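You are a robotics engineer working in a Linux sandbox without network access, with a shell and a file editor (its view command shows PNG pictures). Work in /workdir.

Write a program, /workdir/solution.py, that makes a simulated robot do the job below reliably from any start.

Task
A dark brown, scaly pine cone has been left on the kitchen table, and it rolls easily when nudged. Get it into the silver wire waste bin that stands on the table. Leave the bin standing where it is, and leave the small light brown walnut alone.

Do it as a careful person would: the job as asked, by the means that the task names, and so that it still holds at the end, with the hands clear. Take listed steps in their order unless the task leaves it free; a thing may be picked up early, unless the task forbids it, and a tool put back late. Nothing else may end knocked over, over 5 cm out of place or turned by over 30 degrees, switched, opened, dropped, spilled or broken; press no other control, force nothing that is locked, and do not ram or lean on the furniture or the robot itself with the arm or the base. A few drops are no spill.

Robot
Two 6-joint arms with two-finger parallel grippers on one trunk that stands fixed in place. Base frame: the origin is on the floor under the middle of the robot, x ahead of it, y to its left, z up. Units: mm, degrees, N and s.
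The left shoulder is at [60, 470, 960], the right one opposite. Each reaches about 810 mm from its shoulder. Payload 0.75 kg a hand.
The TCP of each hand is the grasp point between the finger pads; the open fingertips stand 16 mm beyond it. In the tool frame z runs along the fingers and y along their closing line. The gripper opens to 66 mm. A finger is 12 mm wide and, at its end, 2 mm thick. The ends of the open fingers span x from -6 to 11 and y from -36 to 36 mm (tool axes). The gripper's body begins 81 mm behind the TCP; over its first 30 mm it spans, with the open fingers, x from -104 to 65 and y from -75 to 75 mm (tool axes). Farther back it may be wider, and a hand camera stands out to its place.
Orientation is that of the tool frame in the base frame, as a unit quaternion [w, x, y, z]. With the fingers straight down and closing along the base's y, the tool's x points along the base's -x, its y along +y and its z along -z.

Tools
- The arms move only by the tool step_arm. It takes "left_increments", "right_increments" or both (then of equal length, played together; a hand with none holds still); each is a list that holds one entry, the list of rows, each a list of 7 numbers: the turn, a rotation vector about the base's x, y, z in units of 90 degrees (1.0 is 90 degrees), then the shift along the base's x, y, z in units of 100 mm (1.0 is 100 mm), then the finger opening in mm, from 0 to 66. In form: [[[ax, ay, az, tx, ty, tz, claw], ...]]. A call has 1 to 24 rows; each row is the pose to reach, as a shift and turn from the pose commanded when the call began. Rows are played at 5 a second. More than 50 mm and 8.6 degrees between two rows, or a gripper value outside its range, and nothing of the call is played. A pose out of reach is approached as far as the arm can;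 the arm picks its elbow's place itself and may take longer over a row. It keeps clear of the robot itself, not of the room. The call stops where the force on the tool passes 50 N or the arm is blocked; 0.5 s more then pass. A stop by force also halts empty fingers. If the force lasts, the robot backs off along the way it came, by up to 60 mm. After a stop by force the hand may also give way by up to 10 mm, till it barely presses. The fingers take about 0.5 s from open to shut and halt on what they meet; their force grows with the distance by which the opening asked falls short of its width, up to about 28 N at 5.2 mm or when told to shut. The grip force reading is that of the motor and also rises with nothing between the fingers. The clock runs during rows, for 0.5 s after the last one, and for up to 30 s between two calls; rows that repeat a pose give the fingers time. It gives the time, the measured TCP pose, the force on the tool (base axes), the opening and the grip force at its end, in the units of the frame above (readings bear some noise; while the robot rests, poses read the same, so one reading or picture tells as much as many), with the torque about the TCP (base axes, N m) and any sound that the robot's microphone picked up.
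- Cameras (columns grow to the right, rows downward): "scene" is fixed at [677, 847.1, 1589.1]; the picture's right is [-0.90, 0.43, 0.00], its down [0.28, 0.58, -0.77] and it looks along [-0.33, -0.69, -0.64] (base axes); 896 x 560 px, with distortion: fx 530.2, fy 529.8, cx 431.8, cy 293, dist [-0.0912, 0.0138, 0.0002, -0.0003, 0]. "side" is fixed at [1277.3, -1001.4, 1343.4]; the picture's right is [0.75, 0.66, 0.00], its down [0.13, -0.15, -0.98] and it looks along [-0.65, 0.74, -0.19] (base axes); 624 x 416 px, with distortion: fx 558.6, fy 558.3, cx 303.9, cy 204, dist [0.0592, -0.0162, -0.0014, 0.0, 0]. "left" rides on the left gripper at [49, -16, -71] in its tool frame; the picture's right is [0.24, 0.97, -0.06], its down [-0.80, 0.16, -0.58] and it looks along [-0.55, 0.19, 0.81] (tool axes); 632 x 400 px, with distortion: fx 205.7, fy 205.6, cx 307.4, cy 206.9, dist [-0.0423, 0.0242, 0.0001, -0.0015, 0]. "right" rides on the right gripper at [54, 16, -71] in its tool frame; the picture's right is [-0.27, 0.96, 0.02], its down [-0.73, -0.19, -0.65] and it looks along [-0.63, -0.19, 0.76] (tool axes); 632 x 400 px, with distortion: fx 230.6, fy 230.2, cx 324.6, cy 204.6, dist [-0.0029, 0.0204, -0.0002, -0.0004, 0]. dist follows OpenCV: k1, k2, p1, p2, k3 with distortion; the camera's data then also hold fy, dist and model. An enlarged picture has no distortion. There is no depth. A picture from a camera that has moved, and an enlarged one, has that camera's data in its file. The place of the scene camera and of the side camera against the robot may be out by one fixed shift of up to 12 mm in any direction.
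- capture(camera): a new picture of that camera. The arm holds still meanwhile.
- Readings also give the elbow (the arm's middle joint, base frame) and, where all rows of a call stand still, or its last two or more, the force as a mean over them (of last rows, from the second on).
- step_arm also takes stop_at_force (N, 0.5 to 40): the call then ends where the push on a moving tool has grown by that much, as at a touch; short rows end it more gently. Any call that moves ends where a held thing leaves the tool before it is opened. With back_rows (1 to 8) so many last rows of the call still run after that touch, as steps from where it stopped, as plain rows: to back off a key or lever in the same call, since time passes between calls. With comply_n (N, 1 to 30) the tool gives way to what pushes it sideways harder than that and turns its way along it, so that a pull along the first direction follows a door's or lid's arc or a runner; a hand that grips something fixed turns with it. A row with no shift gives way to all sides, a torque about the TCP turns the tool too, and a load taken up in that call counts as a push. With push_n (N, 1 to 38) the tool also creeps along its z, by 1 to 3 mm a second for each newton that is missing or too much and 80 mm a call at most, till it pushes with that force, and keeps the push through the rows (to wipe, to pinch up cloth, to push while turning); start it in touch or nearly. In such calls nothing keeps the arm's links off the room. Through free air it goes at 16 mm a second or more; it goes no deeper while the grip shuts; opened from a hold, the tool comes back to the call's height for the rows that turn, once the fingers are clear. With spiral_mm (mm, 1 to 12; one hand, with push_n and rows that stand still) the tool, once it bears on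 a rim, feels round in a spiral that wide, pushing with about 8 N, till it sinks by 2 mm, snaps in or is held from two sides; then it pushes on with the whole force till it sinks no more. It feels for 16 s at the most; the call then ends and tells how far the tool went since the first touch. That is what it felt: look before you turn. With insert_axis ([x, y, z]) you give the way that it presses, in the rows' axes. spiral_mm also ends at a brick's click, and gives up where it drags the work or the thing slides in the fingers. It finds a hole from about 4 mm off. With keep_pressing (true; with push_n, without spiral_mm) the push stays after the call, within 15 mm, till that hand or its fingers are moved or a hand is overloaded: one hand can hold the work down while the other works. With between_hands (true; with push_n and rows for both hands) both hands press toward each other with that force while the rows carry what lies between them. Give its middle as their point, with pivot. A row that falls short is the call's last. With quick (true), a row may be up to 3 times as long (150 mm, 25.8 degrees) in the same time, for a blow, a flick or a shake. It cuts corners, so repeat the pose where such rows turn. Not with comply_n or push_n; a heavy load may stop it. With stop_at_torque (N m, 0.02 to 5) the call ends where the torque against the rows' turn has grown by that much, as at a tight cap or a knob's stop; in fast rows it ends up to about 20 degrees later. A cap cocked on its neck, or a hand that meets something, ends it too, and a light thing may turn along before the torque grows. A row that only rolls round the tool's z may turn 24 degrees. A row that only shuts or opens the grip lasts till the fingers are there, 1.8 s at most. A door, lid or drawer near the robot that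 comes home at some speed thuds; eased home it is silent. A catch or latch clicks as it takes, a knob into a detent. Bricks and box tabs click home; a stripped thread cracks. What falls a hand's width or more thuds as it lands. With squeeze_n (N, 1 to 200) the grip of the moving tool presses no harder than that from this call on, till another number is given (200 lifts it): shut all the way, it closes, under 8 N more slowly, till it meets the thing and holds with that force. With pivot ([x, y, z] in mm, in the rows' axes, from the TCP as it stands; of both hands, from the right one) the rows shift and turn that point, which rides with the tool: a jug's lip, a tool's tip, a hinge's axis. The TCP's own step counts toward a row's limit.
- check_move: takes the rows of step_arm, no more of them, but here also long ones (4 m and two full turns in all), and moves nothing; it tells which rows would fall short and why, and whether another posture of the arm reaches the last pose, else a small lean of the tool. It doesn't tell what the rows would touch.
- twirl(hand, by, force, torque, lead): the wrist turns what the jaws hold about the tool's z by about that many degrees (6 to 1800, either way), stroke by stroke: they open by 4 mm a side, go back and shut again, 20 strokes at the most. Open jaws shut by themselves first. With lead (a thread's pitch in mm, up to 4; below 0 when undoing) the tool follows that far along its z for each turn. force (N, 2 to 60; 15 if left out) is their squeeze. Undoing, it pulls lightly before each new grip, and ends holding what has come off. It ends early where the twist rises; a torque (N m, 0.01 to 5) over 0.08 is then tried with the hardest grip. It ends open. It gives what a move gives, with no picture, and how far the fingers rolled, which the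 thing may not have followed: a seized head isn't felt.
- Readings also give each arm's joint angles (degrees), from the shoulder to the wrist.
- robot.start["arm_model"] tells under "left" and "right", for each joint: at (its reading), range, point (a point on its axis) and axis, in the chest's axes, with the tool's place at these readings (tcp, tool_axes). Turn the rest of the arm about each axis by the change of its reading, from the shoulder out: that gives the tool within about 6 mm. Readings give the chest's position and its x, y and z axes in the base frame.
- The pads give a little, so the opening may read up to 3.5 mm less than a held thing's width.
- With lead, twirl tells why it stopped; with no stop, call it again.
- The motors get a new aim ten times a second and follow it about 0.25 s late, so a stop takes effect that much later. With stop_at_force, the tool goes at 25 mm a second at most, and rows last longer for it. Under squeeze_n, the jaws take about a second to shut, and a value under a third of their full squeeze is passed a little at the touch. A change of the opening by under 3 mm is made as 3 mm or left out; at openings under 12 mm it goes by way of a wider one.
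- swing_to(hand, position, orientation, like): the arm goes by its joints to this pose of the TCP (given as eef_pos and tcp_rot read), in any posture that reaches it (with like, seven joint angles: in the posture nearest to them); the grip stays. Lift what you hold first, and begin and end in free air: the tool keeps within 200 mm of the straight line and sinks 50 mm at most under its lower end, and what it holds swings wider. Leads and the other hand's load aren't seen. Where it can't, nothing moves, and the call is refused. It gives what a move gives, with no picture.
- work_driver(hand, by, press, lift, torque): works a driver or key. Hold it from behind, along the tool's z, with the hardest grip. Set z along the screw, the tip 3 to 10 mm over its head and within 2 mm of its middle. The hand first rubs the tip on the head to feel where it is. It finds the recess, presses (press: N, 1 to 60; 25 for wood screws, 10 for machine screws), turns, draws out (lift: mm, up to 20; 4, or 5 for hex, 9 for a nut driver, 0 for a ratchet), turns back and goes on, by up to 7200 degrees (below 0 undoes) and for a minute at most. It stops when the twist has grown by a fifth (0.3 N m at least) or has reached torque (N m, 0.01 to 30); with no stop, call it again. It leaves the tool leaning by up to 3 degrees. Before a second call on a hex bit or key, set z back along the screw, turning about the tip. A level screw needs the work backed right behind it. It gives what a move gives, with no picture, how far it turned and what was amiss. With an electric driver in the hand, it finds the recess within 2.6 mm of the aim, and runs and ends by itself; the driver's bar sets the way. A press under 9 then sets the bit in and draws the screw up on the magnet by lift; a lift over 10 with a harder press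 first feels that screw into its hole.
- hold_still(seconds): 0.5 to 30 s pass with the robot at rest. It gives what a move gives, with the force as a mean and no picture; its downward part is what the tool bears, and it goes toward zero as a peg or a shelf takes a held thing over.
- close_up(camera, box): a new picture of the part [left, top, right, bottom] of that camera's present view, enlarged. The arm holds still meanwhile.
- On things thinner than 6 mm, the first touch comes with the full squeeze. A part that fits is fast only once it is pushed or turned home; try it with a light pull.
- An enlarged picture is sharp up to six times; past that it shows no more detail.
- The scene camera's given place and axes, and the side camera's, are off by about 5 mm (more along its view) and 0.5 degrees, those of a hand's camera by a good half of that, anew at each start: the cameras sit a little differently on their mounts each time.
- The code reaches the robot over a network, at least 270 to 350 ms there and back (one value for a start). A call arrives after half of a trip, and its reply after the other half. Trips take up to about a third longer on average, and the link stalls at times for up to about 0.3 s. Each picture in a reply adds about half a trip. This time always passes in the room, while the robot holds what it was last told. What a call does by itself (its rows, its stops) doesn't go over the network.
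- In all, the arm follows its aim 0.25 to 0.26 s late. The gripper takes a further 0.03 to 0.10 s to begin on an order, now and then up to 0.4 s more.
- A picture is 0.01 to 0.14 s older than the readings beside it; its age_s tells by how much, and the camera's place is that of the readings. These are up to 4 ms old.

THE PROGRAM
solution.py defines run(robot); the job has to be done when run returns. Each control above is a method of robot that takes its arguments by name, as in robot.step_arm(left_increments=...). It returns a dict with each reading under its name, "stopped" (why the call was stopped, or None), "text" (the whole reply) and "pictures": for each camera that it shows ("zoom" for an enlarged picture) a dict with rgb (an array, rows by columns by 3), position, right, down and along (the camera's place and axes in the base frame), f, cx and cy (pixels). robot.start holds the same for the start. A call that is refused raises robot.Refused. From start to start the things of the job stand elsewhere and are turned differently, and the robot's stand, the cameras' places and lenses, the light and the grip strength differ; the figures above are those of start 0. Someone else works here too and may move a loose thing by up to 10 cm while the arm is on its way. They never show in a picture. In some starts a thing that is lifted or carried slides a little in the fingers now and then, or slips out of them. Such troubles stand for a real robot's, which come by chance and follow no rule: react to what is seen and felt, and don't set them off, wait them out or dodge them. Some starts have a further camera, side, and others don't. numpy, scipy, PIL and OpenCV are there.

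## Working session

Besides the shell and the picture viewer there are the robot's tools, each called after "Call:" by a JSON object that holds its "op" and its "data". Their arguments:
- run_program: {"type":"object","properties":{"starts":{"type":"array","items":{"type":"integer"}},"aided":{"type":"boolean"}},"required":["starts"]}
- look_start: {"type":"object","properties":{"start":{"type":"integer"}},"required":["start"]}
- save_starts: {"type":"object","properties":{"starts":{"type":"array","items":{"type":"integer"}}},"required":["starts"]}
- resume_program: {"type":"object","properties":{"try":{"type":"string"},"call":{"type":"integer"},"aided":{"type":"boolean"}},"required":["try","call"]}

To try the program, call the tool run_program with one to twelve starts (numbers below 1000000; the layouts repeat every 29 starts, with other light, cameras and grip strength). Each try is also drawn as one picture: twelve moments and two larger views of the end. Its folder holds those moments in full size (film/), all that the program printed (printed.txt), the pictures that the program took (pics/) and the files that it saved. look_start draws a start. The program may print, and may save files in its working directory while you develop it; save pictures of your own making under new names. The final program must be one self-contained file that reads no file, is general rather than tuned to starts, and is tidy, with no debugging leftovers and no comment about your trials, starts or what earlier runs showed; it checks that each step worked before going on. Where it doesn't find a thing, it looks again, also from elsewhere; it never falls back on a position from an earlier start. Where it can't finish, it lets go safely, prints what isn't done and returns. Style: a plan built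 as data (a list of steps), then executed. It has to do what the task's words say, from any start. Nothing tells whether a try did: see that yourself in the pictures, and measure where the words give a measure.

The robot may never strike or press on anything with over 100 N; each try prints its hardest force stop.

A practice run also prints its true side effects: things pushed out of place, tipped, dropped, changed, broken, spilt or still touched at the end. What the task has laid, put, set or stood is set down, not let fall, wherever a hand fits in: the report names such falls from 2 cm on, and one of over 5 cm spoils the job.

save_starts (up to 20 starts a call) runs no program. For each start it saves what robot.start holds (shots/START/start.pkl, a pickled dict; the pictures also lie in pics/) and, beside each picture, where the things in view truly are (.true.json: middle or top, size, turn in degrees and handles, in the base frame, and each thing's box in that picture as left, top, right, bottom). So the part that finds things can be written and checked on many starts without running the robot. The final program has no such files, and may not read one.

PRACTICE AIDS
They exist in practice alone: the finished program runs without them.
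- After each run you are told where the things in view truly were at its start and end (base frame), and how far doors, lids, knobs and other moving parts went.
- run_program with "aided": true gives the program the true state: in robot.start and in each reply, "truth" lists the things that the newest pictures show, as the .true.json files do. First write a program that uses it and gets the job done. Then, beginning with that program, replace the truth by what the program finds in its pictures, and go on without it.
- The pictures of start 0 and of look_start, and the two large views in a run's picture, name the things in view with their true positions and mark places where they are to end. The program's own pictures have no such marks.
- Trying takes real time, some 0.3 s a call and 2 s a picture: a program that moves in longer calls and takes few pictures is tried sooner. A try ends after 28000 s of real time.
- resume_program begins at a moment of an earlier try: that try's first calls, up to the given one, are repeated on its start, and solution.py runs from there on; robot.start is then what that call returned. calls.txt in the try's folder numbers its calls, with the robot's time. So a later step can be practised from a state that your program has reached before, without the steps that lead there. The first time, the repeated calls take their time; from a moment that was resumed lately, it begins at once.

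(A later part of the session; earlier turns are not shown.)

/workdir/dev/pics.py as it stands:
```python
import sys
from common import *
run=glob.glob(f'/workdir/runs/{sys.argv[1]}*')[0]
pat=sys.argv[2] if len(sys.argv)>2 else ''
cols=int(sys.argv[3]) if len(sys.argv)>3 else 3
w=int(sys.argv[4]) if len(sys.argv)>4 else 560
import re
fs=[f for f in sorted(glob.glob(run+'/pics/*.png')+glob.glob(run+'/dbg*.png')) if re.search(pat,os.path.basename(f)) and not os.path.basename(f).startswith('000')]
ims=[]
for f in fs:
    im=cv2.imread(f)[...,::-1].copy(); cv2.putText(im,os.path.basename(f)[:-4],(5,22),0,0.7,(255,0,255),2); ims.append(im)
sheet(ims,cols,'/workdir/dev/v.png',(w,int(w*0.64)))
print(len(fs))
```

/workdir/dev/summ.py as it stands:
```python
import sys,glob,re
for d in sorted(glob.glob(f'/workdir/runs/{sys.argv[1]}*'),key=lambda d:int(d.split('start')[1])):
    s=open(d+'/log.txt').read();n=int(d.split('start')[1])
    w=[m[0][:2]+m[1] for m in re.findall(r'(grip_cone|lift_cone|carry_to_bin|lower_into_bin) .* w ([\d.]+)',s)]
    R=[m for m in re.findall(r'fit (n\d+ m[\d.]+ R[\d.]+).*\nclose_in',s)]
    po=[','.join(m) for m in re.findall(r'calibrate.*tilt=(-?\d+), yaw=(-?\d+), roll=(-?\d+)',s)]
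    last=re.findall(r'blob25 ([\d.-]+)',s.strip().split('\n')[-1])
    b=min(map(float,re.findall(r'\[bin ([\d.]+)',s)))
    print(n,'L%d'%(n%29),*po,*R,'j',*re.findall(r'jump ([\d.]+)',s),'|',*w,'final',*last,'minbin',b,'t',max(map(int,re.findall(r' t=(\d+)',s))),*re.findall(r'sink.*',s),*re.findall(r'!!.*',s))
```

View /workdir/runs/028_start2014/film.png

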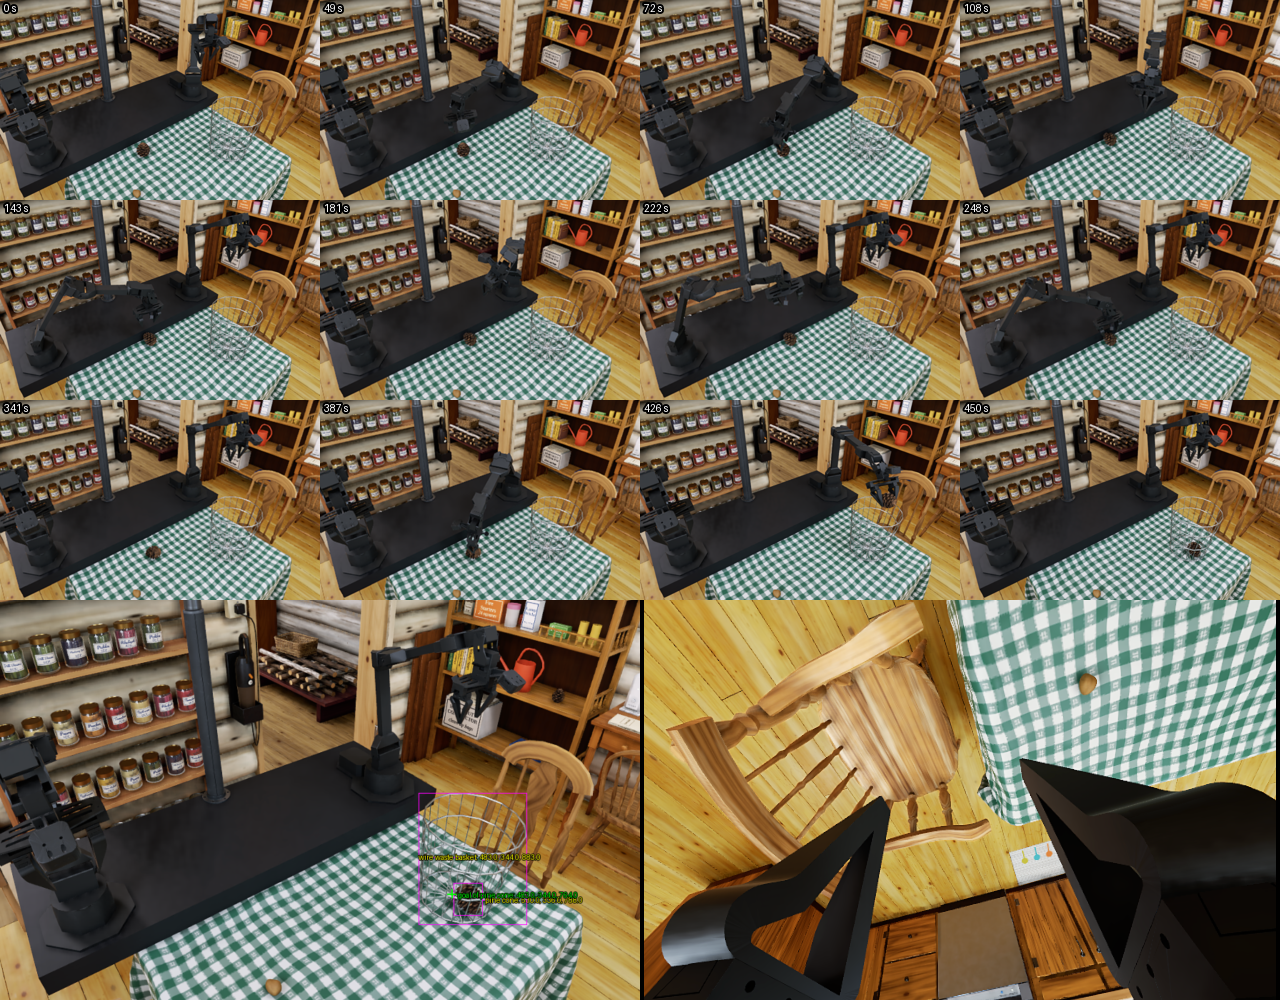

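```bash
cd /workdir/dev; cut -c1-290 ../runs/028_start2014/log.txt | grep -v "^ .bin.*track_bin\|^clear_hand"; python pics.py 028 'left|right' 4 400
```

```text
 [bin 0.213] find_bin 5.3s [482.2 350.4 750. ] R118.4 None None
 [blob25 0.97]  [blob13 1.00] find_cone 0.0s cone [201.8  38.2 782. ] [0. 0. 1.] wal [ 429.2 -191.8  766. ] None
 [blob25 0.93]  [blob13 0.09]  m0.67 m0.97 m0.99 m0.67 m0.67 m0.76 m1.02 [bin 0.211] track_bin 2.3s [482.3 350.3 750. ] R118.5 False None
 [blob25 1.00]  [blob13 0.04]  m0.65 m0.40 m0.40 m0.57 m0.31 m0.78 m0.74hover_over_cone 8.4s right t=147 [212.3  20.5 910.1] miss [ -1.7  -1.1 -21.9] w 65.9  cone [223.8  30.2 782. ] [-1.  -0.1 -0.2] wal [ 429.2 -191.8  766. ] Posture(tilt=0, yaw=0, roll=-105, side=-1)
   creep 4s [ 4.  0. 90.] miss [-0.2  1.9  4.4] tilt 2.3
   fit n30 m0.42 R31.2 sl1.02 [225.3  28.7 795. ] [-1.  -0.2 -0.2] [-1.5 -4.4 -0.4] jump 13.2
   creep 4s [ 4.  0. 55.] miss [-1.4 -0.2 -1.3] tilt 2.0
   fit n30 m0.37 R29.4 sl1.00 [232.5  24.6 807.9] [-1.  -0.2 -0.2] [1.6 2.  0.3] jump 16.7
!! close_in Setback('the cone does not look as it did from farther away')
 [bin 0.213] find_bin 4.7s [482.3 350.4 750. ] R118.4 None None
 [blob25 0.99]  [blob13 1.00] find_cone 0.0s cone [203.  40. 782.] [0. 0. 1.] wal [ 428. -190.  766.] Posture(tilt=0, yaw=0, roll=-105, side=-1)
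 [blob25 0.85]  [blob13 0.31]  [bin 0.212] track_bin 2.3s [482.2 350.3 750. ] R118.5 False None
 [blob25 0.88]  [blob13 0.29] !! hover_over_cone Setback('the left hand cannot get at the cone')
 [bin 0.214] find_bin 5.0s [482.3 350.3 750. ] R118.4 None None
 [blob25 0.98]  [blob13 0.99] find_cone 0.0s cone [201.  32. 782.] [0. 0. 1.] wal [ 427.7 -191.3  766. ] Posture(tilt=25, yaw=-90, roll=15, side=-1)
 [blob25 0.95]  [blob13 0.20]  m0.68 m1.04 m1.00 m0.69 m0.68 m0.82 m1.00 [bin 0.211] track_bin 2.1s [482.3 350.4 750. ] R118.5 False None
 [blob25 0.95]  [blob13 -0.01]  m0.71 m0.55 m0.72 m0.65 m0.49 m0.60 m0.76hover_over_cone 9.1s right t=238 [211.6  13.2 911.9] miss [ -3.6   1.4 -20.1] w 65.9  cone [226.  24. 782.] [-1.  -0.1 -0.2] wal [ 427.7 -191.3  766. ] Posture(tilt=0, yaw=0, roll=-105, side=-1)
   creep 4s [ 4.  0. 90.] miss [-0.3  1.6  5. ] tilt 2.4
   fit n31 m0.45 R32.9 sl1.03 [228.2  26.1 793.2] [-1.  -0.2 -0.2] [-1.8 -5.8 -0.7] jump 11.6
   creep 2s [ 4.  0. 55.] miss [-2.5 -0.8  1.3] tilt 2.4
   fit n29 m0.47 R32.8 sl1.01 [227.2  26.8 794.7] [-1.  -0.1 -0.2] [-1.8 -4.8 -0.6] jump 2.4
   creep 9s [ 4.  0. 42.] miss [ 2.5  0.5 -0.7] tilt 2.8
   fit n29 m0.49 R32.6 sl0.99 [226.8  27.  796.5] [-1.  -0.1 -0.2] [-1.8 -4.7 -0.4] jump 1.6
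close_in 0.2s right t=258 [219.3  26.1 836.1] miss [ -6.6   2.2 -11.2] w 65.9 
   creep 5s [-16.    0.   30.4] miss [-1.2 -0.1 -0. ] tilt 4.3
   creep 13s [-18.    0.   12.4] miss [ 1.  -0.7 -2.9] tilt 4.4
   creep 4s [-14.    0.   -4.6] miss [-1.7 -0.1 -2.4] tilt 4.5
   creep 8s [ 4.   0.  -4.6] miss [-0.9  0.3 -2.7] tilt 2.8
straddle_cone 0.1s right t=287 [220.2  29.2 789.1] miss [-11.7 -15.2 -24.5] w 66.1 
   shut 65.7  
 [blob25 0.99] calibrate 0.0s [496.3 346.4 763.9] R118.5 None [14. -4.  0.] cone [226.8  27.  796.5] [-1.  -0.1 -0.2] wal [ 427.7 -191.3  766. ] Posture(tilt=0, yaw=0, roll=-105, side=-1)
grip_cone 0.0s right t=289 [219.9  29.1 789.8] miss [-11.9 -14.9 -23.8] w 65.7 
lift_cone 0.0s right t=294 [ 209.2   49.2 1096.5] miss [  4.    1.3 -22. ] w 65.7 
   sink 16.0 14.2 12.2 8.4 6.5 3.8 2.0 0.5 -2.1 -2.4 -2.5 -2.8 tilt 3.6
   open 65.9  
   creep 4s [-14.    0.   -4.6] miss [-0.4 -0.8 -3.1] tilt 4.4
   creep 4s [-18.    0.   12.4] miss [-0.8 -0.4 -1.2] tilt 4.3
   creep 5s [-16.    0.   30.4] miss [ 1.4 -0.8  1. ] tilt 4.0
set_cone_down 0.1s right t=328 [341.8  -4.2 903.1] miss [ -6.9   0.4 -29.4] w 65.9 
   shut 0.0  
   open 65.7  
 [blob25 0.94]  [blob13 0.51]  m0.53 m0.53 m0.56 m0.62 m0.47 m0.42 m0.51 [bin 0.216] track_bin 2.1s [503.1 333.7 763.9] R116.6 False [14. -4.  0.]
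 [blob25 1.00]  [blob13 0.98]  m1.15 m1.08 m0.82 m0.83 m0.54 m0.53 m0.80 [bin 0.215] track_bin 2.3s [503.2 333.7 763.9] R116.6 False [14. -4.  0.]
 [blob25 1.00]  [blob13 0.99]  m0.88 m0.93 m0.62 m0.62 m0.50 m0.47 m0.66hover_over_cone 11.7s left t=371 [284.9  -2.9 931.5] miss [ -3.3  -2.9 -14.4] w 65.7  cone [302.   -2.  795.9] [-0.7 -0.6 -0.4] wal [ 432.  -184.5  779.9] Posture(tilt=0, yaw=0, roll=75, side=-1)
   creep 5s [ 4.  0. 90.] miss [-0.1 -1.8  2.9] tilt 2.6
   fit n48 m0.44 R33.8 sl1.04 [299.   -3.  785.1] [-0.6 -0.6 -0.5] [-0.4  0.4 -0.1] jump 11.2
   creep 5s [ 4.  0. 55.] miss [-1.1  0.8 -3.5] tilt 2.4
   fit n48 m0.42 R33.6 sl1.01 [299.3  -2.2 786.9] [-0.7 -0.6 -0.4] [-0.4  0.  -0. ] jump 1.8
   creep 12s [ 4.  0. 42.] miss [-1.1 -0.4 -1.5] tilt 2.4
   fit n48 m0.43 R33.7 sl1.01 [299.7  -2.1 786.5] [-0.7 -0.6 -0.4] [-0.4  0.3 -0. ] jump 0.5
close_in 0.3s left t=396 [298.1  -2.8 827.4] miss [-6.1 -3.6  3.3] w 65.7 
   creep 3s [-16.    0.   28.4] miss [1.2 0.2 1.2] tilt 2.0
   creep 4s [-18.    0.   10.4] miss [ 1.   0.4 -3.2] tilt 2.0
   creep 7s [-14.    0.   -6.6] miss [ 0.4  0.4 -3.1] tilt 2.1
   creep 4s [ 4.   0.  -6.6] miss [ 0.3 -0.1 -1.5] tilt 2.4
straddle_cone 0.0s left t=414 [296.6  -5.  778.5] miss [-14.6  -3.9 -19.6] w 65.7 
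   shut 61.8  
 [blob25 1.00] calibrate 0.0s [494.8 338.5 751.9] R116.6 None [5.6 0.8 0. ] cone [299.7  -2.1 786.5] [-0.7 -0.6 -0.4] wal [ 432.  -184.5  779.9] Posture(tilt=0, yaw=0, roll=75, side=-1)
grip_cone 0.0s left t=415 [296.9  -6.3 780. ] miss [-13.3  -4.2 -18.1] w 61.8 
lift_cone 0.0s left t=421 [ 302.3  -19.6 1095.2] miss [ 1.1 -5.3 -8. ] w 61.8 
carry_to_bin 4.4s left t=429 [ 530.4  335.8 1102.1] miss [-0.8 -1.7 -7.7] w 61.8 
lower_into_bin 0.1s left t=436 [525.3 337.1 944.5] miss [-6.  -1.9  9.8] w 61.8 
   open 65.9 thud T
   shut 0.0  
let_cone_go 0.0s left t=442 [525.2 337.8 943.7] miss [-6.3 -1.2  9. ] w 0.0 
   open 65.5  
 [bin 0.218] find_bin 4.3s [489.5 349.  751.9] R118.2 None [5.6 0.8 0. ]
 [blob25 0.65]  [blob25 0.61]  [blob13 0.09] find_cone 0.0s cone [532.7 343.3 783.9] [0. 0. 1.] wal [ 432.  -184.5  779.9] Posture(tilt=0, yaw=0, roll=75, side=-1)
17
```

Call:
{"op": "run_program", "data": {"starts": [141,143,144,145,146,147,148,149,150,151,152,153]}}

```text
start 141: the program ran to its end; ended at 87 s after 48 calls; force stops 0; side effects: none; picture: runs/029_start141/film.png
truly, at the start (base frame, mm): pine cone middle [395.0, -113.0, 797.0], turned -154.0 degrees; wire waste basket middle [536.0, 223.0, 898.0], turned -87.0 degrees
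truly, at the end (base frame, mm): pine cone middle [585.0, 257.0, 790.0], turned -1.0 degrees; wire waste basket middle [536.0, 223.0, 898.0], turned -87.0 degrees
Done: the pine cone lies in the bin.

start 143: the program ran to its end; ended at 247 s after 138 calls; force stops 0; side effects: none; picture: runs/029_start143/film.png
truly, at the start (base frame, mm): pine cone middle [528.0, -61.0, 794.0], turned -124.0 degrees; wire waste basket middle [593.0, 237.0, 897.0], turned -79.0 degrees
truly, at the end (base frame, mm): pine cone middle [562.0, 263.0, 788.0], turned -166.0 degrees; wire waste basket middle [593.0, 237.0, 897.0], turned -79.0 degrees
Setback: the left hand cannot get at the cone.
Done: the pine cone lies in the bin.

start 144: the program ran to its end; ended at 191 s after 114 calls; force stops 0; side effects: none; picture: runs/029_start144/film.png
truly, at the start (base frame, mm): pine cone middle [530.0, -58.0, 794.0], turned 6.0 degrees; wire waste basket middle [471.0, 246.0, 887.0], turned -1.0 degrees
truly, at the end (base frame, mm): pine cone middle [438.0, 280.0, 784.0], turned 64.0 degrees; wire waste basket middle [471.0, 246.0, 887.0], turned -1.0 degrees
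Done: the pine cone lies in the bin.

start 145: the program ran to its end; ended at 87 s after 42 calls; force stops 0; side effects: none; picture: runs/029_start145/film.png
truly, at the start (base frame, mm): pine cone middle [318.0, -115.0, 784.0], turned -110.0 degrees; wire waste basket middle [543.0, 330.0, 889.0], turned 165.0 degrees
truly, at the end (base frame, mm): pine cone middle [551.0, 371.0, 781.0], turned 140.0 degrees; wire waste basket middle [544.0, 330.0, 889.0], turned 165.0 degrees
Done: the pine cone lies in the bin.

start 146: the program ran to its end; ended at 166 s after 83 calls; force stops 0; side effects: none; picture: runs/029_start146/film.png
truly, at the start (base frame, mm): pine cone middle [581.0, -32.0, 793.0], turned 33.0 degrees; wire waste basket middle [502.0, 234.0, 899.0], turned -8.0 degrees
truly, at the end (base frame, mm): pine cone middle [635.0, 24.0, 786.0], turned -89.0 degrees; wire waste basket middle [502.0, 234.0, 899.0], turned -8.0 degrees
Setback: the left hand cannot get at the cone.
Setback: no hand can get at the cone.
Setback: no hand can get at the cone.
Setback: no hand can get at the cone.
Setback: no hand can get at the cone.
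Setback: no hand can get at the cone.
Setback: no hand can get at the cone.
Setback: no hand can get at the cone.
Not done: the pine cone has not been seen in the bin.

start 147: the program ran to its end; ended at 84 s after 39 calls; force stops 0; side effects: none; picture: runs/029_start147/film.png
truly, at the start (base frame, mm): pine cone middle [598.0, 260.0, 781.0], turned -116.0 degrees; wire waste basket middle [533.0, 1.0, 877.0], turned -144.0 degrees
truly, at the end (base frame, mm): pine cone middle [499.0, 31.0, 772.0], turned -131.0 degrees; wire waste basket middle [533.0, 1.0, 877.0], turned -144.0 degrees
Done: the pine cone lies in the bin.

start 148: the program ran to its end; ended at 83 s after 47 calls; force stops 0; side effects: none; picture: runs/029_start148/film.png
truly, at the start (base frame, mm): pine cone middle [334.0, -218.0, 788.0], turned 108.0 degrees; wire waste basket middle [601.0, 79.0, 881.0], turned 30.0 degrees
truly, at the end (base frame, mm): pine cone middle [635.0, 106.0, 783.0], turned 169.0 degrees; wire waste basket middle [600.0, 78.0, 881.0], turned 30.0 degrees
Done: the pine cone lies in the bin.

start 149: the program ran to its end; ended at 86 s after 46 calls; force stops 0; side effects: none; picture: runs/029_start149/film.png
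truly, at the start (base frame, mm): pine cone middle [332.0, -61.0, 784.0], turned 8.0 degrees; wire waste basket middle [376.0, 147.0, 885.0], turned 75.0 degrees
truly, at the end (base frame, mm): pine cone middle [338.0, 149.0, 778.0], turned -178.0 degrees; wire waste basket middle [376.0, 147.0, 885.0], turned 75.0 degrees
Done: the pine cone lies in the bin.

start 150: the program ran to its end; ended at 81 s after 40 calls; force stops 0; side effects: none; picture: runs/029_start150/film.png
truly, at the start (base frame, mm): pine cone middle [414.0, -30.0, 787.0], turned 113.0 degrees; wire waste basket middle [497.0, 222.0, 890.0], turned 87.0 degrees
truly, at the end (base frame, mm): pine cone middle [466.0, 249.0, 779.0], turned 22.0 degrees; wire waste basket middle [497.0, 222.0, 890.0], turned 87.0 degrees
Done: the pine cone lies in the bin.

start 151: the program ran to its end; ended at 88 s after 45 calls; force stops 0; side effects: none; picture: runs/029_start151/film.png
truly, at the start (base frame, mm): pine cone middle [666.0, 390.0, 786.0], turned 40.0 degrees; wire waste basket middle [451.0, -30.0, 895.0], turned -170.0 degrees
truly, at the end (base frame, mm): pine cone middle [407.0, -69.0, 783.0], turned -145.0 degrees; wire waste basket middle [451.0, -30.0, 895.0], turned -170.0 degrees
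Done: the pine cone lies in the bin.

start 152: the program ran to its end; ended at 90 s after 47 calls; force stops 0; side effects: none; picture: runs/029_start152/film.png
truly, at the start (base frame, mm): pine cone middle [369.0, -295.0, 797.0], turned 112.0 degrees; wire waste basket middle [426.0, 50.0, 898.0], turned -111.0 degrees
truly, at the end (base frame, mm): pine cone middle [428.0, 31.0, 788.0], turned 148.0 degrees; wire waste basket middle [426.0, 50.0, 898.0], turned -111.0 degrees; walnut middle [391.0, -397.0, 774.0], turned 6.0 degrees
Done: the pine cone lies in the bin.

start 153: the program ran to its end; ended at 91 s after 50 calls; force stops 0; side effects: none; picture: runs/029_start153/film.png
truly, at the start (base frame, mm): pine cone middle [434.0, 83.0, 788.0], turned -57.0 degrees; wire waste basket middle [468.0, -339.0, 887.0], turned 38.0 degrees
truly, at the end (base frame, mm): pine cone middle [502.0, -335.0, 792.0], turned -96.0 degrees; wire waste basket middle [468.0, -339.0, 887.0], turned 38.0 degrees
Done: the pine cone lies in the bin.
```

Call:
{"op": "run_program", "data": {"starts": [31417,52836,77021,104729,250007,314159,426880,500123,618034,707107,866025,999983]}}

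```text
start 31417: the program ran to its end; ended at 77 s after 40 calls; force stops 0; side effects: none; picture: runs/030_start31417/film.png
truly, at the start (base frame, mm): pine cone middle [334.0, -507.0, 789.0], turned 9.0 degrees; wire waste basket middle [591.0, -186.0, 890.0], turned -49.0 degrees
truly, at the end (base frame, mm): pine cone middle [584.0, -191.0, 785.0], turned 160.0 degrees; wire waste basket middle [591.0, -186.0, 890.0], turned -49.0 degrees
Done: the pine cone lies in the bin.

start 52836: the program ran to its end; ended at 87 s after 48 calls; force stops 0; side effects: none; picture: runs/030_start52836/film.png
truly, at the start (base frame, mm): pine cone middle [528.0, -61.0, 794.0], turned -124.0 degrees; wire waste basket middle [593.0, 237.0, 897.0], turned -79.0 degrees
truly, at the end (base frame, mm): pine cone middle [606.0, 172.0, 788.0], turned -15.0 degrees; wire waste basket middle [593.0, 237.0, 897.0], turned -79.0 degrees
Done: the pine cone lies in the bin.

start 77021: the program ran to its end; ended at 87 s after 45 calls; force stops 0; side effects: none; picture: runs/030_start77021/film.png
truly, at the start (base frame, mm): pine cone middle [432.0, -236.0, 785.0], turned 88.0 degrees; wire waste basket middle [367.0, 133.0, 881.0], turned -100.0 degrees
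truly, at the end (base frame, mm): pine cone middle [340.0, 106.0, 778.0], turned 155.0 degrees; wire waste basket middle [367.0, 133.0, 881.0], turned -100.0 degrees
Done: the pine cone lies in the bin.

start 104729: the program ran to its end; ended at 81 s after 43 calls; force stops 0; side effects: none; picture: runs/030_start104729/film.png
truly, at the start (base frame, mm): pine cone middle [334.0, -507.0, 789.0], turned 9.0 degrees; wire waste basket middle [591.0, -186.0, 890.0], turned -49.0 degrees
truly, at the end (base frame, mm): pine cone middle [571.0, -193.0, 785.0], turned 157.0 degrees; wire waste basket middle [591.0, -186.0, 890.0], turned -49.0 degrees
Done: the pine cone lies in the bin.

start 250007: the program ran to its end; ended at 227 s after 140 calls; force stops 0; side effects: none; picture: runs/030_start250007/film.png
truly, at the start (base frame, mm): pine cone middle [528.0, -61.0, 794.0], turned -124.0 degrees; wire waste basket middle [593.0, 237.0, 897.0], turned -79.0 degrees
truly, at the end (base frame, mm): pine cone middle [638.0, 205.0, 788.0], turned 73.0 degrees; wire waste basket middle [593.0, 237.0, 897.0], turned -79.0 degrees
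Done: the pine cone lies in the bin.

start 314159: the program ran to its end; ended at 83 s after 41 calls; force stops 0; side effects: none; picture: runs/030_start314159/film.png
truly, at the start (base frame, mm): pine cone middle [598.0, 260.0, 781.0], turned -116.0 degrees; wire waste basket middle [533.0, 1.0, 877.0], turned -144.0 degrees
truly, at the end (base frame, mm): pine cone middle [562.0, 27.0, 772.0], turned -124.0 degrees; wire waste basket middle [533.0, 1.0, 877.0], turned -144.0 degrees; walnut middle [344.0, 338.0, 759.0], turned -134.0 degrees
Done: the pine cone lies in the bin.

start 426880: the program ran to its end; ended at 95 s after 55 calls; force stops 0; side effects: none; picture: runs/030_start426880/film.png
truly, at the start (base frame, mm): pine cone middle [318.0, -115.0, 784.0], turned -110.0 degrees; wire waste basket middle [543.0, 330.0, 889.0], turned 165.0 degrees
truly, at the end (base frame, mm): pine cone middle [601.0, 316.0, 789.0], turned -63.0 degrees; wire waste basket middle [543.0, 330.0, 889.0], turned 165.0 degrees
Done: the pine cone lies in the bin.

start 500123: the program ran to its end; ended at 80 s after 41 calls; force stops 0; side effects: none; picture: runs/030_start500123/film.png
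truly, at the start (base frame, mm): pine cone middle [416.0, 11.0, 784.0], turned -157.0 degrees; wire waste basket middle [461.0, 273.0, 872.0], turned -31.0 degrees
truly, at the end (base frame, mm): pine cone middle [419.0, 293.0, 776.0], turned -112.0 degrees; wire waste basket middle [462.0, 272.0, 872.0], turned -31.0 degrees
Done: the pine cone lies in the bin.

start 618034: the program ran to its end; ended at 79 s after 38 calls; force stops 0; side effects: none; picture: runs/030_start618034/film.png
truly, at the start (base frame, mm): pine cone middle [587.0, 134.0, 797.0], turned 34.0 degrees; wire waste basket middle [779.0, 465.0, 904.0], turned -10.0 degrees
truly, at the end (base frame, mm): pine cone middle [735.0, 459.0, 790.0], turned 96.0 degrees; wire waste basket middle [779.0, 465.0, 904.0], turned -10.0 degrees
Done: the pine cone lies in the bin.

start 707107: the program ran to its end; ended at 83 s after 38 calls; force stops 0; side effects: none; picture: runs/030_start707107/film.png
truly, at the start (base frame, mm): pine cone middle [318.0, -115.0, 784.0], turned -110.0 degrees; wire waste basket middle [543.0, 330.0, 889.0], turned 165.0 degrees
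truly, at the end (base frame, mm): pine cone middle [601.0, 321.0, 789.0], turned -67.0 degrees; wire waste basket middle [544.0, 330.0, 889.0], turned 165.0 degrees
Done: the pine cone lies in the bin.

start 866025: the program ran to its end; ended at 196 s after 124 calls; force stops 0; side effects: none; picture: runs/030_start866025/film.png
truly, at the start (base frame, mm): pine cone middle [528.0, -61.0, 794.0], turned -124.0 degrees; wire waste basket middle [593.0, 237.0, 897.0], turned -79.0 degrees
truly, at the end (base frame, mm): pine cone middle [636.0, 217.0, 788.0], turned 100.0 degrees; wire waste basket middle [593.0, 237.0, 897.0], turned -79.0 degrees
Done: the pine cone lies in the bin.

start 999983: the program ran to its end; ended at 88 s after 49 calls; force stops 0; side effects: none; picture: runs/030_start999983/film.png
truly, at the start (base frame, mm): pine cone middle [414.0, -30.0, 787.0], turned 113.0 degrees; wire waste basket middle [497.0, 222.0, 890.0], turned 87.0 degrees
truly, at the end (base frame, mm): pine cone middle [484.0, 231.0, 779.0], turned 32.0 degrees; wire waste basket middle [497.0, 222.0, 890.0], turned 87.0 degrees
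Done: the pine cone lies in the bin.
```

View /workdir/runs/029_start146/film.png

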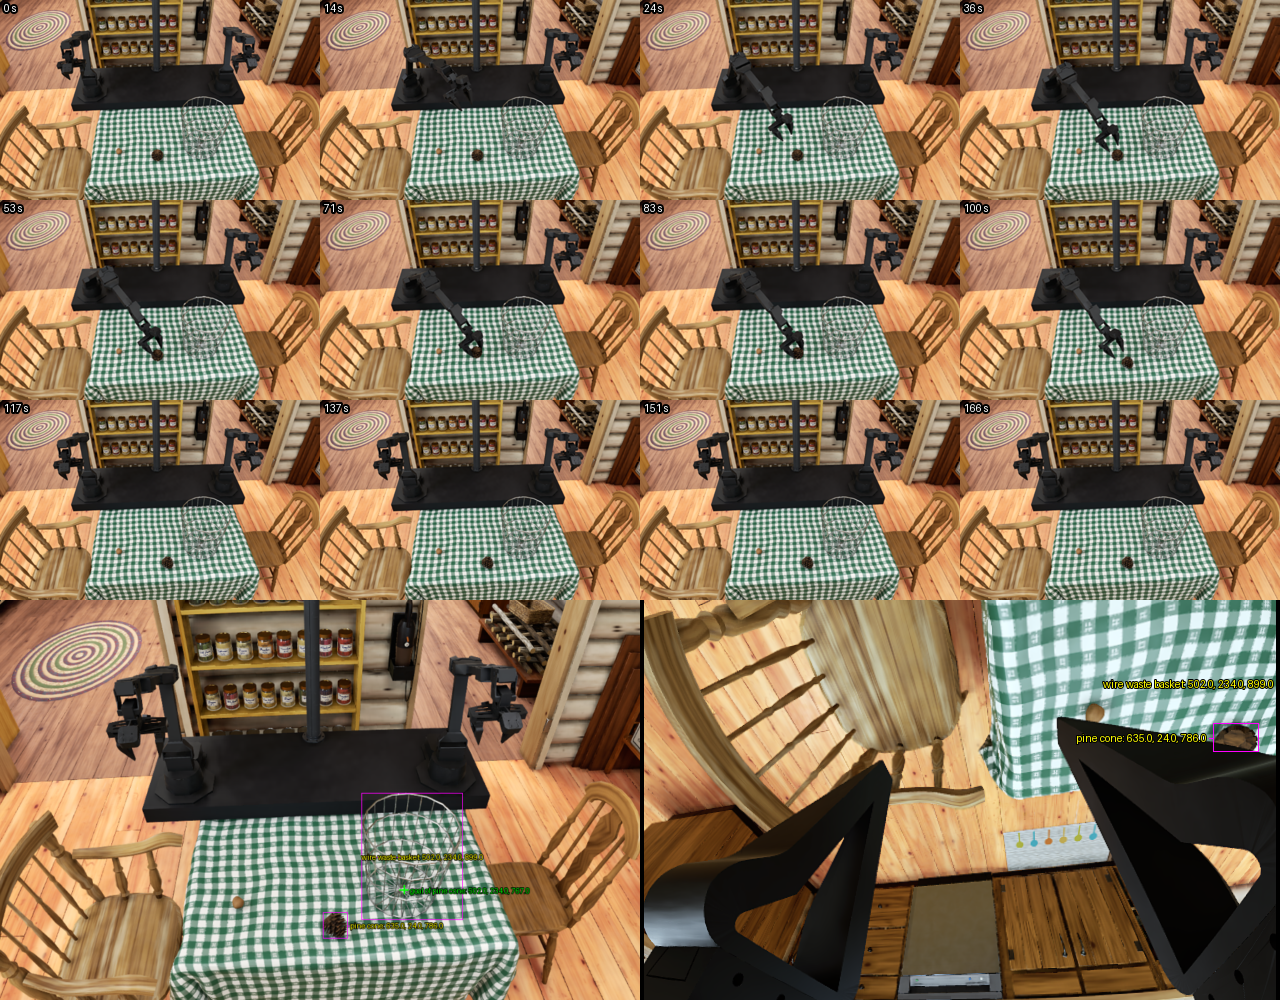

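```bash
cd /workdir/dev; cut -c1-290 ../runs/029_start146/log.txt | head -22; python summ.py 029; python summ.py 030; python pics.py 029_start146 'left|right|scene' 4 480
```

```text
clear_hand 0.0s left t=1 [ 331.9  469.2 1190. ] miss [-2.1 -0.8  0. ] w 66.0 
clear_hand 0.0s right t=2 [ 331.8 -470.1 1188. ] miss [-2.2 -0.1 -2. ] w 66.0 
 [bin 0.185] find_bin 6.1s [491.5 229.  750. ] R131.7 None None
 [blob25 1.00]  [blob13 1.00] find_cone 0.0s cone [576. -39. 782.] [0. 0. 1.] wal [ 529.3 -267.3  766. ] None
clear_hand 0.0s left t=1 [ 331.9  469.2 1190. ] miss [-2.1 -0.8  0. ] w 66.0 
clear_hand 0.0s right t=2 [ 331.8 -470.1 1188. ] miss [-2.2 -0.1 -2. ] w 66.0 
 [bin 0.185] track_bin 2.3s [491.5 228.9 750. ] R131.7 False None
 [bin 0.190] track_bin 2.2s [491.3 228.9 750. ] R131.6 False None
 [blob25 1.00]  [blob13 0.16]  m0.62 m0.94 m0.81 m0.90 m0.90 m0.77 m0.81 [bin 0.186] track_bin 2.2s [491.4 228.9 750. ] R131.7 False None
 [blob25 0.98]  [blob13 0.18]  m0.56 m0.97 m1.01 m0.98 m0.92 m0.81 m0.82hover_over_cone 7.1s right t=28 [515.5 -92.1 883.1] miss [ -5.3   2.2 -24.1] w 66.0  cone [588.9 -34.5 782. ] [ 0. -0.  1.] wal [ 529.3 -267.3  766. ] Posture(tilt=35, yaw=0, roll=0, side=1)
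   creep 5s [ 4.  0. 90.] miss [3.  0.3 0.6] tilt 38.1
   fit n32 m0.48 R33.0 sl0.89 [576.9 -36.9 785.5] [ 0. -0.  1.] [-2.6 -0.2 -2.7] jump 12.7
   creep 3s [ 4.  0. 55.] miss [-0.9  0.4 -0.4] tilt 36.1
   fit n36 m0.53 R33.9 sl0.88 [580.2 -35.6 782.8] [-0. -0.  1.] [-1.5 -0.2 -1.2] jump 5.1
   creep 9s [ 4.  0. 42.] miss [-1.1 -0.1  0.6] tilt 36.0
   fit n32 m0.50 R33.6 sl0.89 [579.5 -35.5 783.8] [-0. -0.  1.] [-1.7 -0.  -1.2] jump 1.2
close_in 0.3s right t=49 [562.3 -49.3 819. ] miss [-5.7 -1.8 -7.7] w 66.0 
   creep 6s [24.   0.  33.7] miss [-1.1 -0.   0.7] tilt 41.2
   creep 6s [26.   0.  15.7] miss [0.  0.1 0. ] tilt 42.6
   creep 1s [22.   0.  -1.3] miss [-0.2  0.2  0.2] tilt 42.7
   creep 5s [ 4.   0.  -1.3] miss [ 0.8 -0.2  1.3] tilt 37.6
straddle_cone 0.0s right t=67 [581.9 -31.5 787.3] miss [-5.8  2.6 -8.2] w 66.0 
141 L25 40,0,0 n35 m0.41 R32.2 j 33.4 0.6 0.5 | gr61.0 li61.0 ca60.8 lo60.8 final 0.82 0.82 minbin 0.208 t 87
143 L27 20,0,0 0,0,60 n48 m0.50 R30.6 n48 m0.56 R29.6 j 7.9 2.8 1.4 10.4 3.8 0.3 | gr54.2 li53.2 gr56.0 li54.9 ca54.6 lo54.6 final 0.93 minbin 0.216 t 247 sink 15.4 12.5 10.3 6.9 6.3 3.8 2.0 -0.5 -4.0 -4.7 -5.0 -5.7 tilt 21.6 !! hover_over_cone Setback('the left hand cannot get at the cone')
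144 L28 20,0,0 0,0,0 n48 m0.37 R29.6 n48 m0.39 R28.6 j 8.2 3.7 0.6 9.7 0.9 0.3 | gr53.8 li53.8 gr56.9 li56.9 ca56.9 lo56.9 final 0.55 0.53 minbin 0.128 t 190 sink 17.0 15.6 14.8 12.4 9.0 5.4 3.8 1.3 -0.3 -0.6 -0.6 tilt 21.9
145 L0 25,0,0 n36 m0.31 R32.4 j 7.7 1.3 0.7 | gr61.5 li60.9 ca60.9 lo60.9 final 0.86 minbin 0.195 t 86
146 L1 35,0,0 n32 m0.50 R33.6 j 12.7 5.1 1.2 | gr63.4 li61.6 final minbin 0.185 t 116 sink 20.2 16.9 16.8 14.2 12.8 9.8 7.5 4.7 2.2 1.3 0.8 0.0 tilt 39.0 !! hover_over_cone Setback('the left hand cannot get at the cone')
147 L2 5,0,0 n48 m0.62 R27.7 j 4.9 1.3 1.9 | gr56.4 li56.4 ca56.4 lo56.4 final 0.58 0.52 minbin 0.178 t 83
148 L3 0,0,0 n48 m0.35 R31.9 j 2.8 2.3 0.3 | gr58.0 li58.0 ca57.6 lo57.6 final 0.60 0.60 minbin 0.249 t 82
149 L4 10,0,45 n48 m0.42 R32.1 j 8.4 1.7 1.2 | gr59.2 li59.2 ca59.2 lo59.2 final 0.69 0.69 minbin 0.243 t 85
150 L5 10,0,0 n48 m0.42 R29.4 j 7.7 2.0 0.3 | gr54.3 li52.9 ca51.5 lo51.5 final 0.65 0.67 minbin 0.177 t 80
151 L6 10,0,0 n48 m0.55 R32.3 j 1.4 5.5 0.1 | gr62.3 li62.3 ca62.3 lo62.3 final 0.82 0.80 minbin 0.239 t 88
152 L7 0,0,0 n48 m0.43 R28.7 j 15.0 1.3 0.7 | gr55.9 li55.0 ca55.0 lo55.0 final 0.75 0.73 minbin 0.202 t 89
153 L8 30,0,0 n44 m0.40 R31.6 j 6.2 1.0 0.6 | gr56.2 li56.2 ca56.2 lo56.2 final 0.73 0.76 minbin 0.225 t 91
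31417 L10 0,0,0 n48 m0.34 R33.3 j 4.8 0.6 0.6 | gr61.6 li58.9 ca58.7 lo58.7 final 0.78 0.79 minbin 0.221 t 76
52836 L27 40,0,0 n31 m0.58 R30.3 j 4.2 2.7 1.5 | gr55.6 li55.6 ca55.6 lo55.6 final 0.76 0.74 minbin 0.223 t 86
77021 L26 0,0,0 n48 m0.36 R31.2 j 5.1 0.9 0.6 | gr56.0 li55.6 ca55.6 lo55.3 final 1.00 minbin 0.219 t 86
104729 L10 0,0,0 n48 m0.29 R33.3 j 3.7 1.3 1.8 | gr59.3 li59.3 ca59.3 lo59.3 final 0.72 0.74 minbin 0.258 t 80
250007 L27 20,0,0 0,0,75 n48 m0.41 R30.8 n48 m0.45 R30.0 j 4.4 3.6 1.3 4.0 1.4 0.9 | gr54.3 li54.3 gr56.4 li56.4 ca56.1 lo56.1 final 0.71 0.68 minbin 0.221 t 226 sink 17.1 16.6 13.7 9.9 8.2 5.4 1.7 -0.3 -1.4 -1.5 -1.9 tilt 22.5
314159 L2 5,0,0 n48 m0.47 R28.8 j 12.0 2.6 0.9 | gr53.8 li53.8 ca53.8 lo53.8 final 0.44 0.44 0.44 0.63 0.62 minbin 0.115 t 76
426880 L0 15,0,0 n33 m0.31 R32.3 j 6.0 4.7 1.4 | gr61.6 li61.6 ca61.6 lo61.6 final 0.63 0.65 minbin 0.193 t 94
500123 L18 10,0,0 n48 m0.44 R32.2 j 4.8 0.9 1.4 | gr59.4 li57.5 ca56.5 lo56.5 final 0.77 0.76 minbin 0.183 t 80
618034 L15 20,0,0 n48 m0.42 R30.3 j 16.0 1.9 0.4 | gr54.4 li54.4 ca54.4 lo54.4 final 0.72 0.69 minbin 0.187 t 78
707107 L0 20,0,0 n48 m0.39 R32.7 j 13.4 1.2 0.4 | gr61.2 li61.2 ca60.1 lo59.2 final 0.71 0.72 minbin 0.197 t 82
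866025 L27 20,0,0 5,0,45 n48 m0.43 R30.6 n48 m0.50 R29.8 j 1.8 2.3 0.4 3.0 1.5 0.7 | gr53.5 li53.5 gr56.3 li56.3 ca56.3 lo56.3 final 0.68 0.73 minbin 0.184 t 196 sink 14.2 11.2 8.4 6.6 4.8 2.1 -0.2 -0.7 -1.6 -2.0 tilt 21.2
999983 L5 10,0,0 n48 m0.41 R29.1 j 4.4 2.1 0.6 | gr54.3 li54.3 ca53.6 lo52.2 final 0.66 0.63 minbin 0.188 t 87
17
```

```bash
cd /workdir/dev; cut -c1-290 ../runs/029_start146/log.txt | sed -n 23,42p; echo; cut -c1-290 ../runs/029_start143/log.txt | grep -v "creep\|fit\|clear_hand" ; echo; tail -5 ../runs/030_start314159/log.txt
```

```text
   shut 63.4  
 [blob25 1.00] calibrate 0.0s [491.4 231.9 754.6] R131.7 None [0. 3. 0.] cone [579.5 -35.5 783.8] [-0. -0.  1.] wal [ 529.3 -267.3  766. ] Posture(tilt=35, yaw=0, roll=0, side=1)
grip_cone 0.0s right t=68 [582.4 -32.1 787.5] miss [-5.9  1.8 -8. ] w 63.4 
lift_cone 0.0s right t=74 [ 593.9  -24.3 1110. ] miss [  8.    0.4 -38.5] w 61.6 
   sink 20.2 16.9 16.8 14.2 12.8 9.8 7.5 4.7 2.2 1.3 0.8 0.0 tilt 39.0
   open 66.0  
   creep 3s [22.   0.  -1.3] miss [-1.   0.7 -2.3] tilt 44.0
   creep 3s [26.   0.  15.7] miss [ 0.6 -0.1  0.8] tilt 47.8
   creep 2s [24.   0.  33.7] miss [-1.  -0.8  0.5] tilt 46.1
set_cone_down 0.8s right t=104 [536.4 -69.7 899.1] miss [ -1.7  -0.7 -24.4] w 66.0 
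   shut 0.0  
clear_hand 0.0s left t=1 [ 331.9  469.2 1190. ] miss [-2.1 -0.8  0. ] w 66.0 
   open 66.0  
clear_hand 0.0s right t=116 [ 341.1 -468.4 1186.5] miss [ 7.1  1.6 -3.5] w 66.0 
!! hover_over_cone Setback('the left hand cannot get at the cone')
clear_hand 0.0s left t=1 [ 331.9  469.2 1190. ] miss [-2.1 -0.8  0. ] w 66.0 
clear_hand 0.0s right t=116 [ 341.1 -468.4 1186.5] miss [ 7.1  1.6 -3.5] w 66.0 
 [bin 0.190] find_bin 6.2s [494.5 231.  754.6] R131.2 None [0. 3. 0.]
 [blob25 0.93]  [blob13 1.00] find_cone 0.0s cone [630.   21.  786.6] [0. 0. 1.] wal [ 533.3 -262.3  770.6] Posture(tilt=35, yaw=0, roll=0, side=1)
clear_hand 0.0s left t=1 [ 331.9  469.2 1190. ] miss [-2.1 -0.8  0. ] w 66.0 

 [bin 0.224] find_bin 5.2s [583.5 250.2 750. ] R130.2 None None
 [blob25 1.00]  [blob13 0.52] find_cone 0.0s cone [518. -52. 782.] [0. 0. 1.] wal None None
 [bin 0.228] track_bin 2.2s [583.5 250.1 750. ] R130.2 False None
 [bin 0.225] track_bin 2.4s [583.5 250.  750. ] R130.2 False None
 [blob25 0.98]  [blob13 0.98]  m0.50 m0.89 m0.98 m1.29 m1.29 m1.00 m1.52 [bin 0.226] track_bin 2.4s [583.5 250.  750. ] R130.2 False None
 [blob25 0.96]  [blob13 0.94]  m0.43 m0.98 m0.99 m1.25 m1.26 m0.96 m1.03!! hover_over_cone Setback('the left hand cannot get at the cone')
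 [bin 0.227] find_bin 5.6s [583.5 250.2 750. ] R130.2 None None
 [blob25 1.00]  [blob13 0.50] find_cone 0.0s cone [518. -52. 782.] [0. 0. 1.] wal [ 635.  -205.5  766. ] Posture(tilt=45, yaw=0, roll=0, side=1)
 [bin 0.227] track_bin 2.2s [583.5 250.2 750. ] R130.2 False None
 [bin 0.229] track_bin 2.3s [583.6 249.8 750. ] R130.3 False None
 [blob25 1.00]  [blob13 1.00]  m0.52 m0.47 m0.47 m0.51 m0.93 m0.55 m0.53 [bin 0.225] track_bin 2.6s [583.5 250.1 750. ] R130.2 False None
 [blob25 1.00]  [blob13 1.00]  m0.54 m0.67 m0.66 m0.81 m1.09 m1.08 m0.73hover_over_cone 7.6s right t=64 [492.7 -94.3 898.8] miss [ -4.2   2.  -25.5] w 66.1  cone [535.2 -60.  782. ] [0. 0. 1.] wal [ 641.2 -217.   766. ] Posture(tilt=20, yaw=0, roll=0, side=1)
close_in 0.2s right t=78 [519.4 -70.3 827.3] miss [-5.9 -0.4 -6.7] w 66.1 
straddle_cone 0.1s right t=105 [531.7 -60.9 784.6] miss [-4.9 -2.2 -6.2] w 66.1 
   shut 54.2  
 [blob25 0.99] calibrate 0.0s [591.5 240.1 754.3] R130.2 None [  8. -10.   0.] cone [527.8 -63.7 785.6] [0. 0. 1.] wal [ 641.2 -217.   766. ] Posture(tilt=20, yaw=0, roll=0, side=1)
grip_cone 0.0s right t=106 [531.2 -60.1 784.5] miss [-4.8 -1.3 -6.3] w 54.2 
lift_cone 0.0s right t=112 [ 539.   -51.7 1105.6] miss [  6.6  -0.1 -32.6] w 53.2 
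   sink 15.4 12.5 10.3 6.9 6.3 3.8 2.0 -0.5 -4.0 -4.7 -5.0 -5.7 tilt 21.6
   open 66.1  
set_cone_down 0.1s right t=144 [318.9 -16.3 905.3] miss [ -2.    1.2 -18.4] w 66.1 
   shut 0.0  
   open 66.1  
 [bin 0.227] track_bin 2.3s [592.5 234.9 754.3] R129.6 False [  8. -10.   0.]
 [bin 0.224] track_bin 2.4s [592.5 234.8 754.3] R129.6 False [  8. -10.   0.]
 [blob25 1.00]  [blob13 0.99]  [bin 0.228] track_bin 2.3s [592.5 235.  754.3] R129.5 False [  8. -10.   0.]
 [blob25 1.00]  [blob13 0.99]  m1.56 m0.51 m0.49 m0.51 m0.55 m0.56 m1.06 [bin 0.227] track_bin 2.4s [592.5 234.9 754.3] R129.6 False [  8. -10.   0.]
 [blob25 0.99]  [blob13 0.09]  m1.67 m0.68 m0.67 m0.68 m1.10 m1.28 m1.28hover_over_cone 9.7s left t=183 [356.   61.9 926.8] miss [-5.7 -0.1 -9.5] w 66.1  cone [363.   69.  786.3] [ 0.5  0.8 -0.3] wal [ 636.  -179.   770.3] Posture(tilt=0, yaw=0, roll=60, side=-1)
close_in 0.2s left t=197 [365.6  61.1 832.8] miss [-3.9  1.7  3.1] w 66.1 
straddle_cone 0.0s left t=213 [366.3  58.3 786.2] miss [-5.4  0.7 -3.3] w 66.1 
   shut 56.0  
 [blob25 1.00] calibrate 0.0s [588.5 256.9 760.8] R129.6 None [ 4. 12.  0.] cone [366.5  62.7 790.9] [ 0.5  0.8 -0.3] wal [ 636.  -179.   770.3] Posture(tilt=0, yaw=0, roll=60, side=-1)
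grip_cone 0.0s left t=215 [365.8  58.7 786.2] miss [-6.   0.5 -3.3] w 56.0 
lift_cone 0.0s left t=220 [ 367.4   55.3 1138. ] miss [-2.3 -0.2 -1.9] w 54.9 
 [bin 0.225] track_bin 2.4s [590.  248.8 760.8] R128.6 False [ 4. 12.  0.]
carry_to_bin 2.5s left t=224 [ 634.8  236.9 1137.4] miss [-3.3 -1.2 -5.4] w 54.6 
lower_into_bin 0.1s left t=232 [635.9 231.  954. ] miss [-3.7  1.2  0.4] w 54.6 
   open 65.8 thud T
   shut 0.0  
let_cone_go 0.0s left t=238 [635.8 231.  952.8] miss [-3.8  1.2 -0.8] w 0.0 
   open 66.1  
 [bin 0.216] find_bin 4.9s [590.  249.4 760.8] R128.5 None [ 4. 12.  0.]
 [blob25 0.93]  [blob13 0.36] find_cone 0.0s cone [558.  270.  792.8] [0. 0. 1.] wal [ 636.  -179.   770.3] Posture(tilt=0, yaw=0, roll=60, side=-1)

   open 65.6  
clear_hand 0.0s left t=76 [ 338.3  470.4 1183.6] miss [ 4.3  0.4 -6.4] w 65.6 
clear_hand 0.0s right t=4 [ 332.4 -469.5 1187.8] miss [-1.6  0.5 -2.2] w 65.9 
 [bin 0.212] find_bin 5.2s [541.5   3.8 743.6] R124.4 None None
 [blob25 0.44]  [blob25 0.44]  [blob25 0.44]  [blob25 0.63]  [blob25 0.62]  [blob13 0.96] find_cone 0.1s cone [562.5  30.1 775.6] [0. 0. 1.] wal [342.5 340.1 759.6] Posture(tilt=5, yaw=0, roll=0, side=-1)
```

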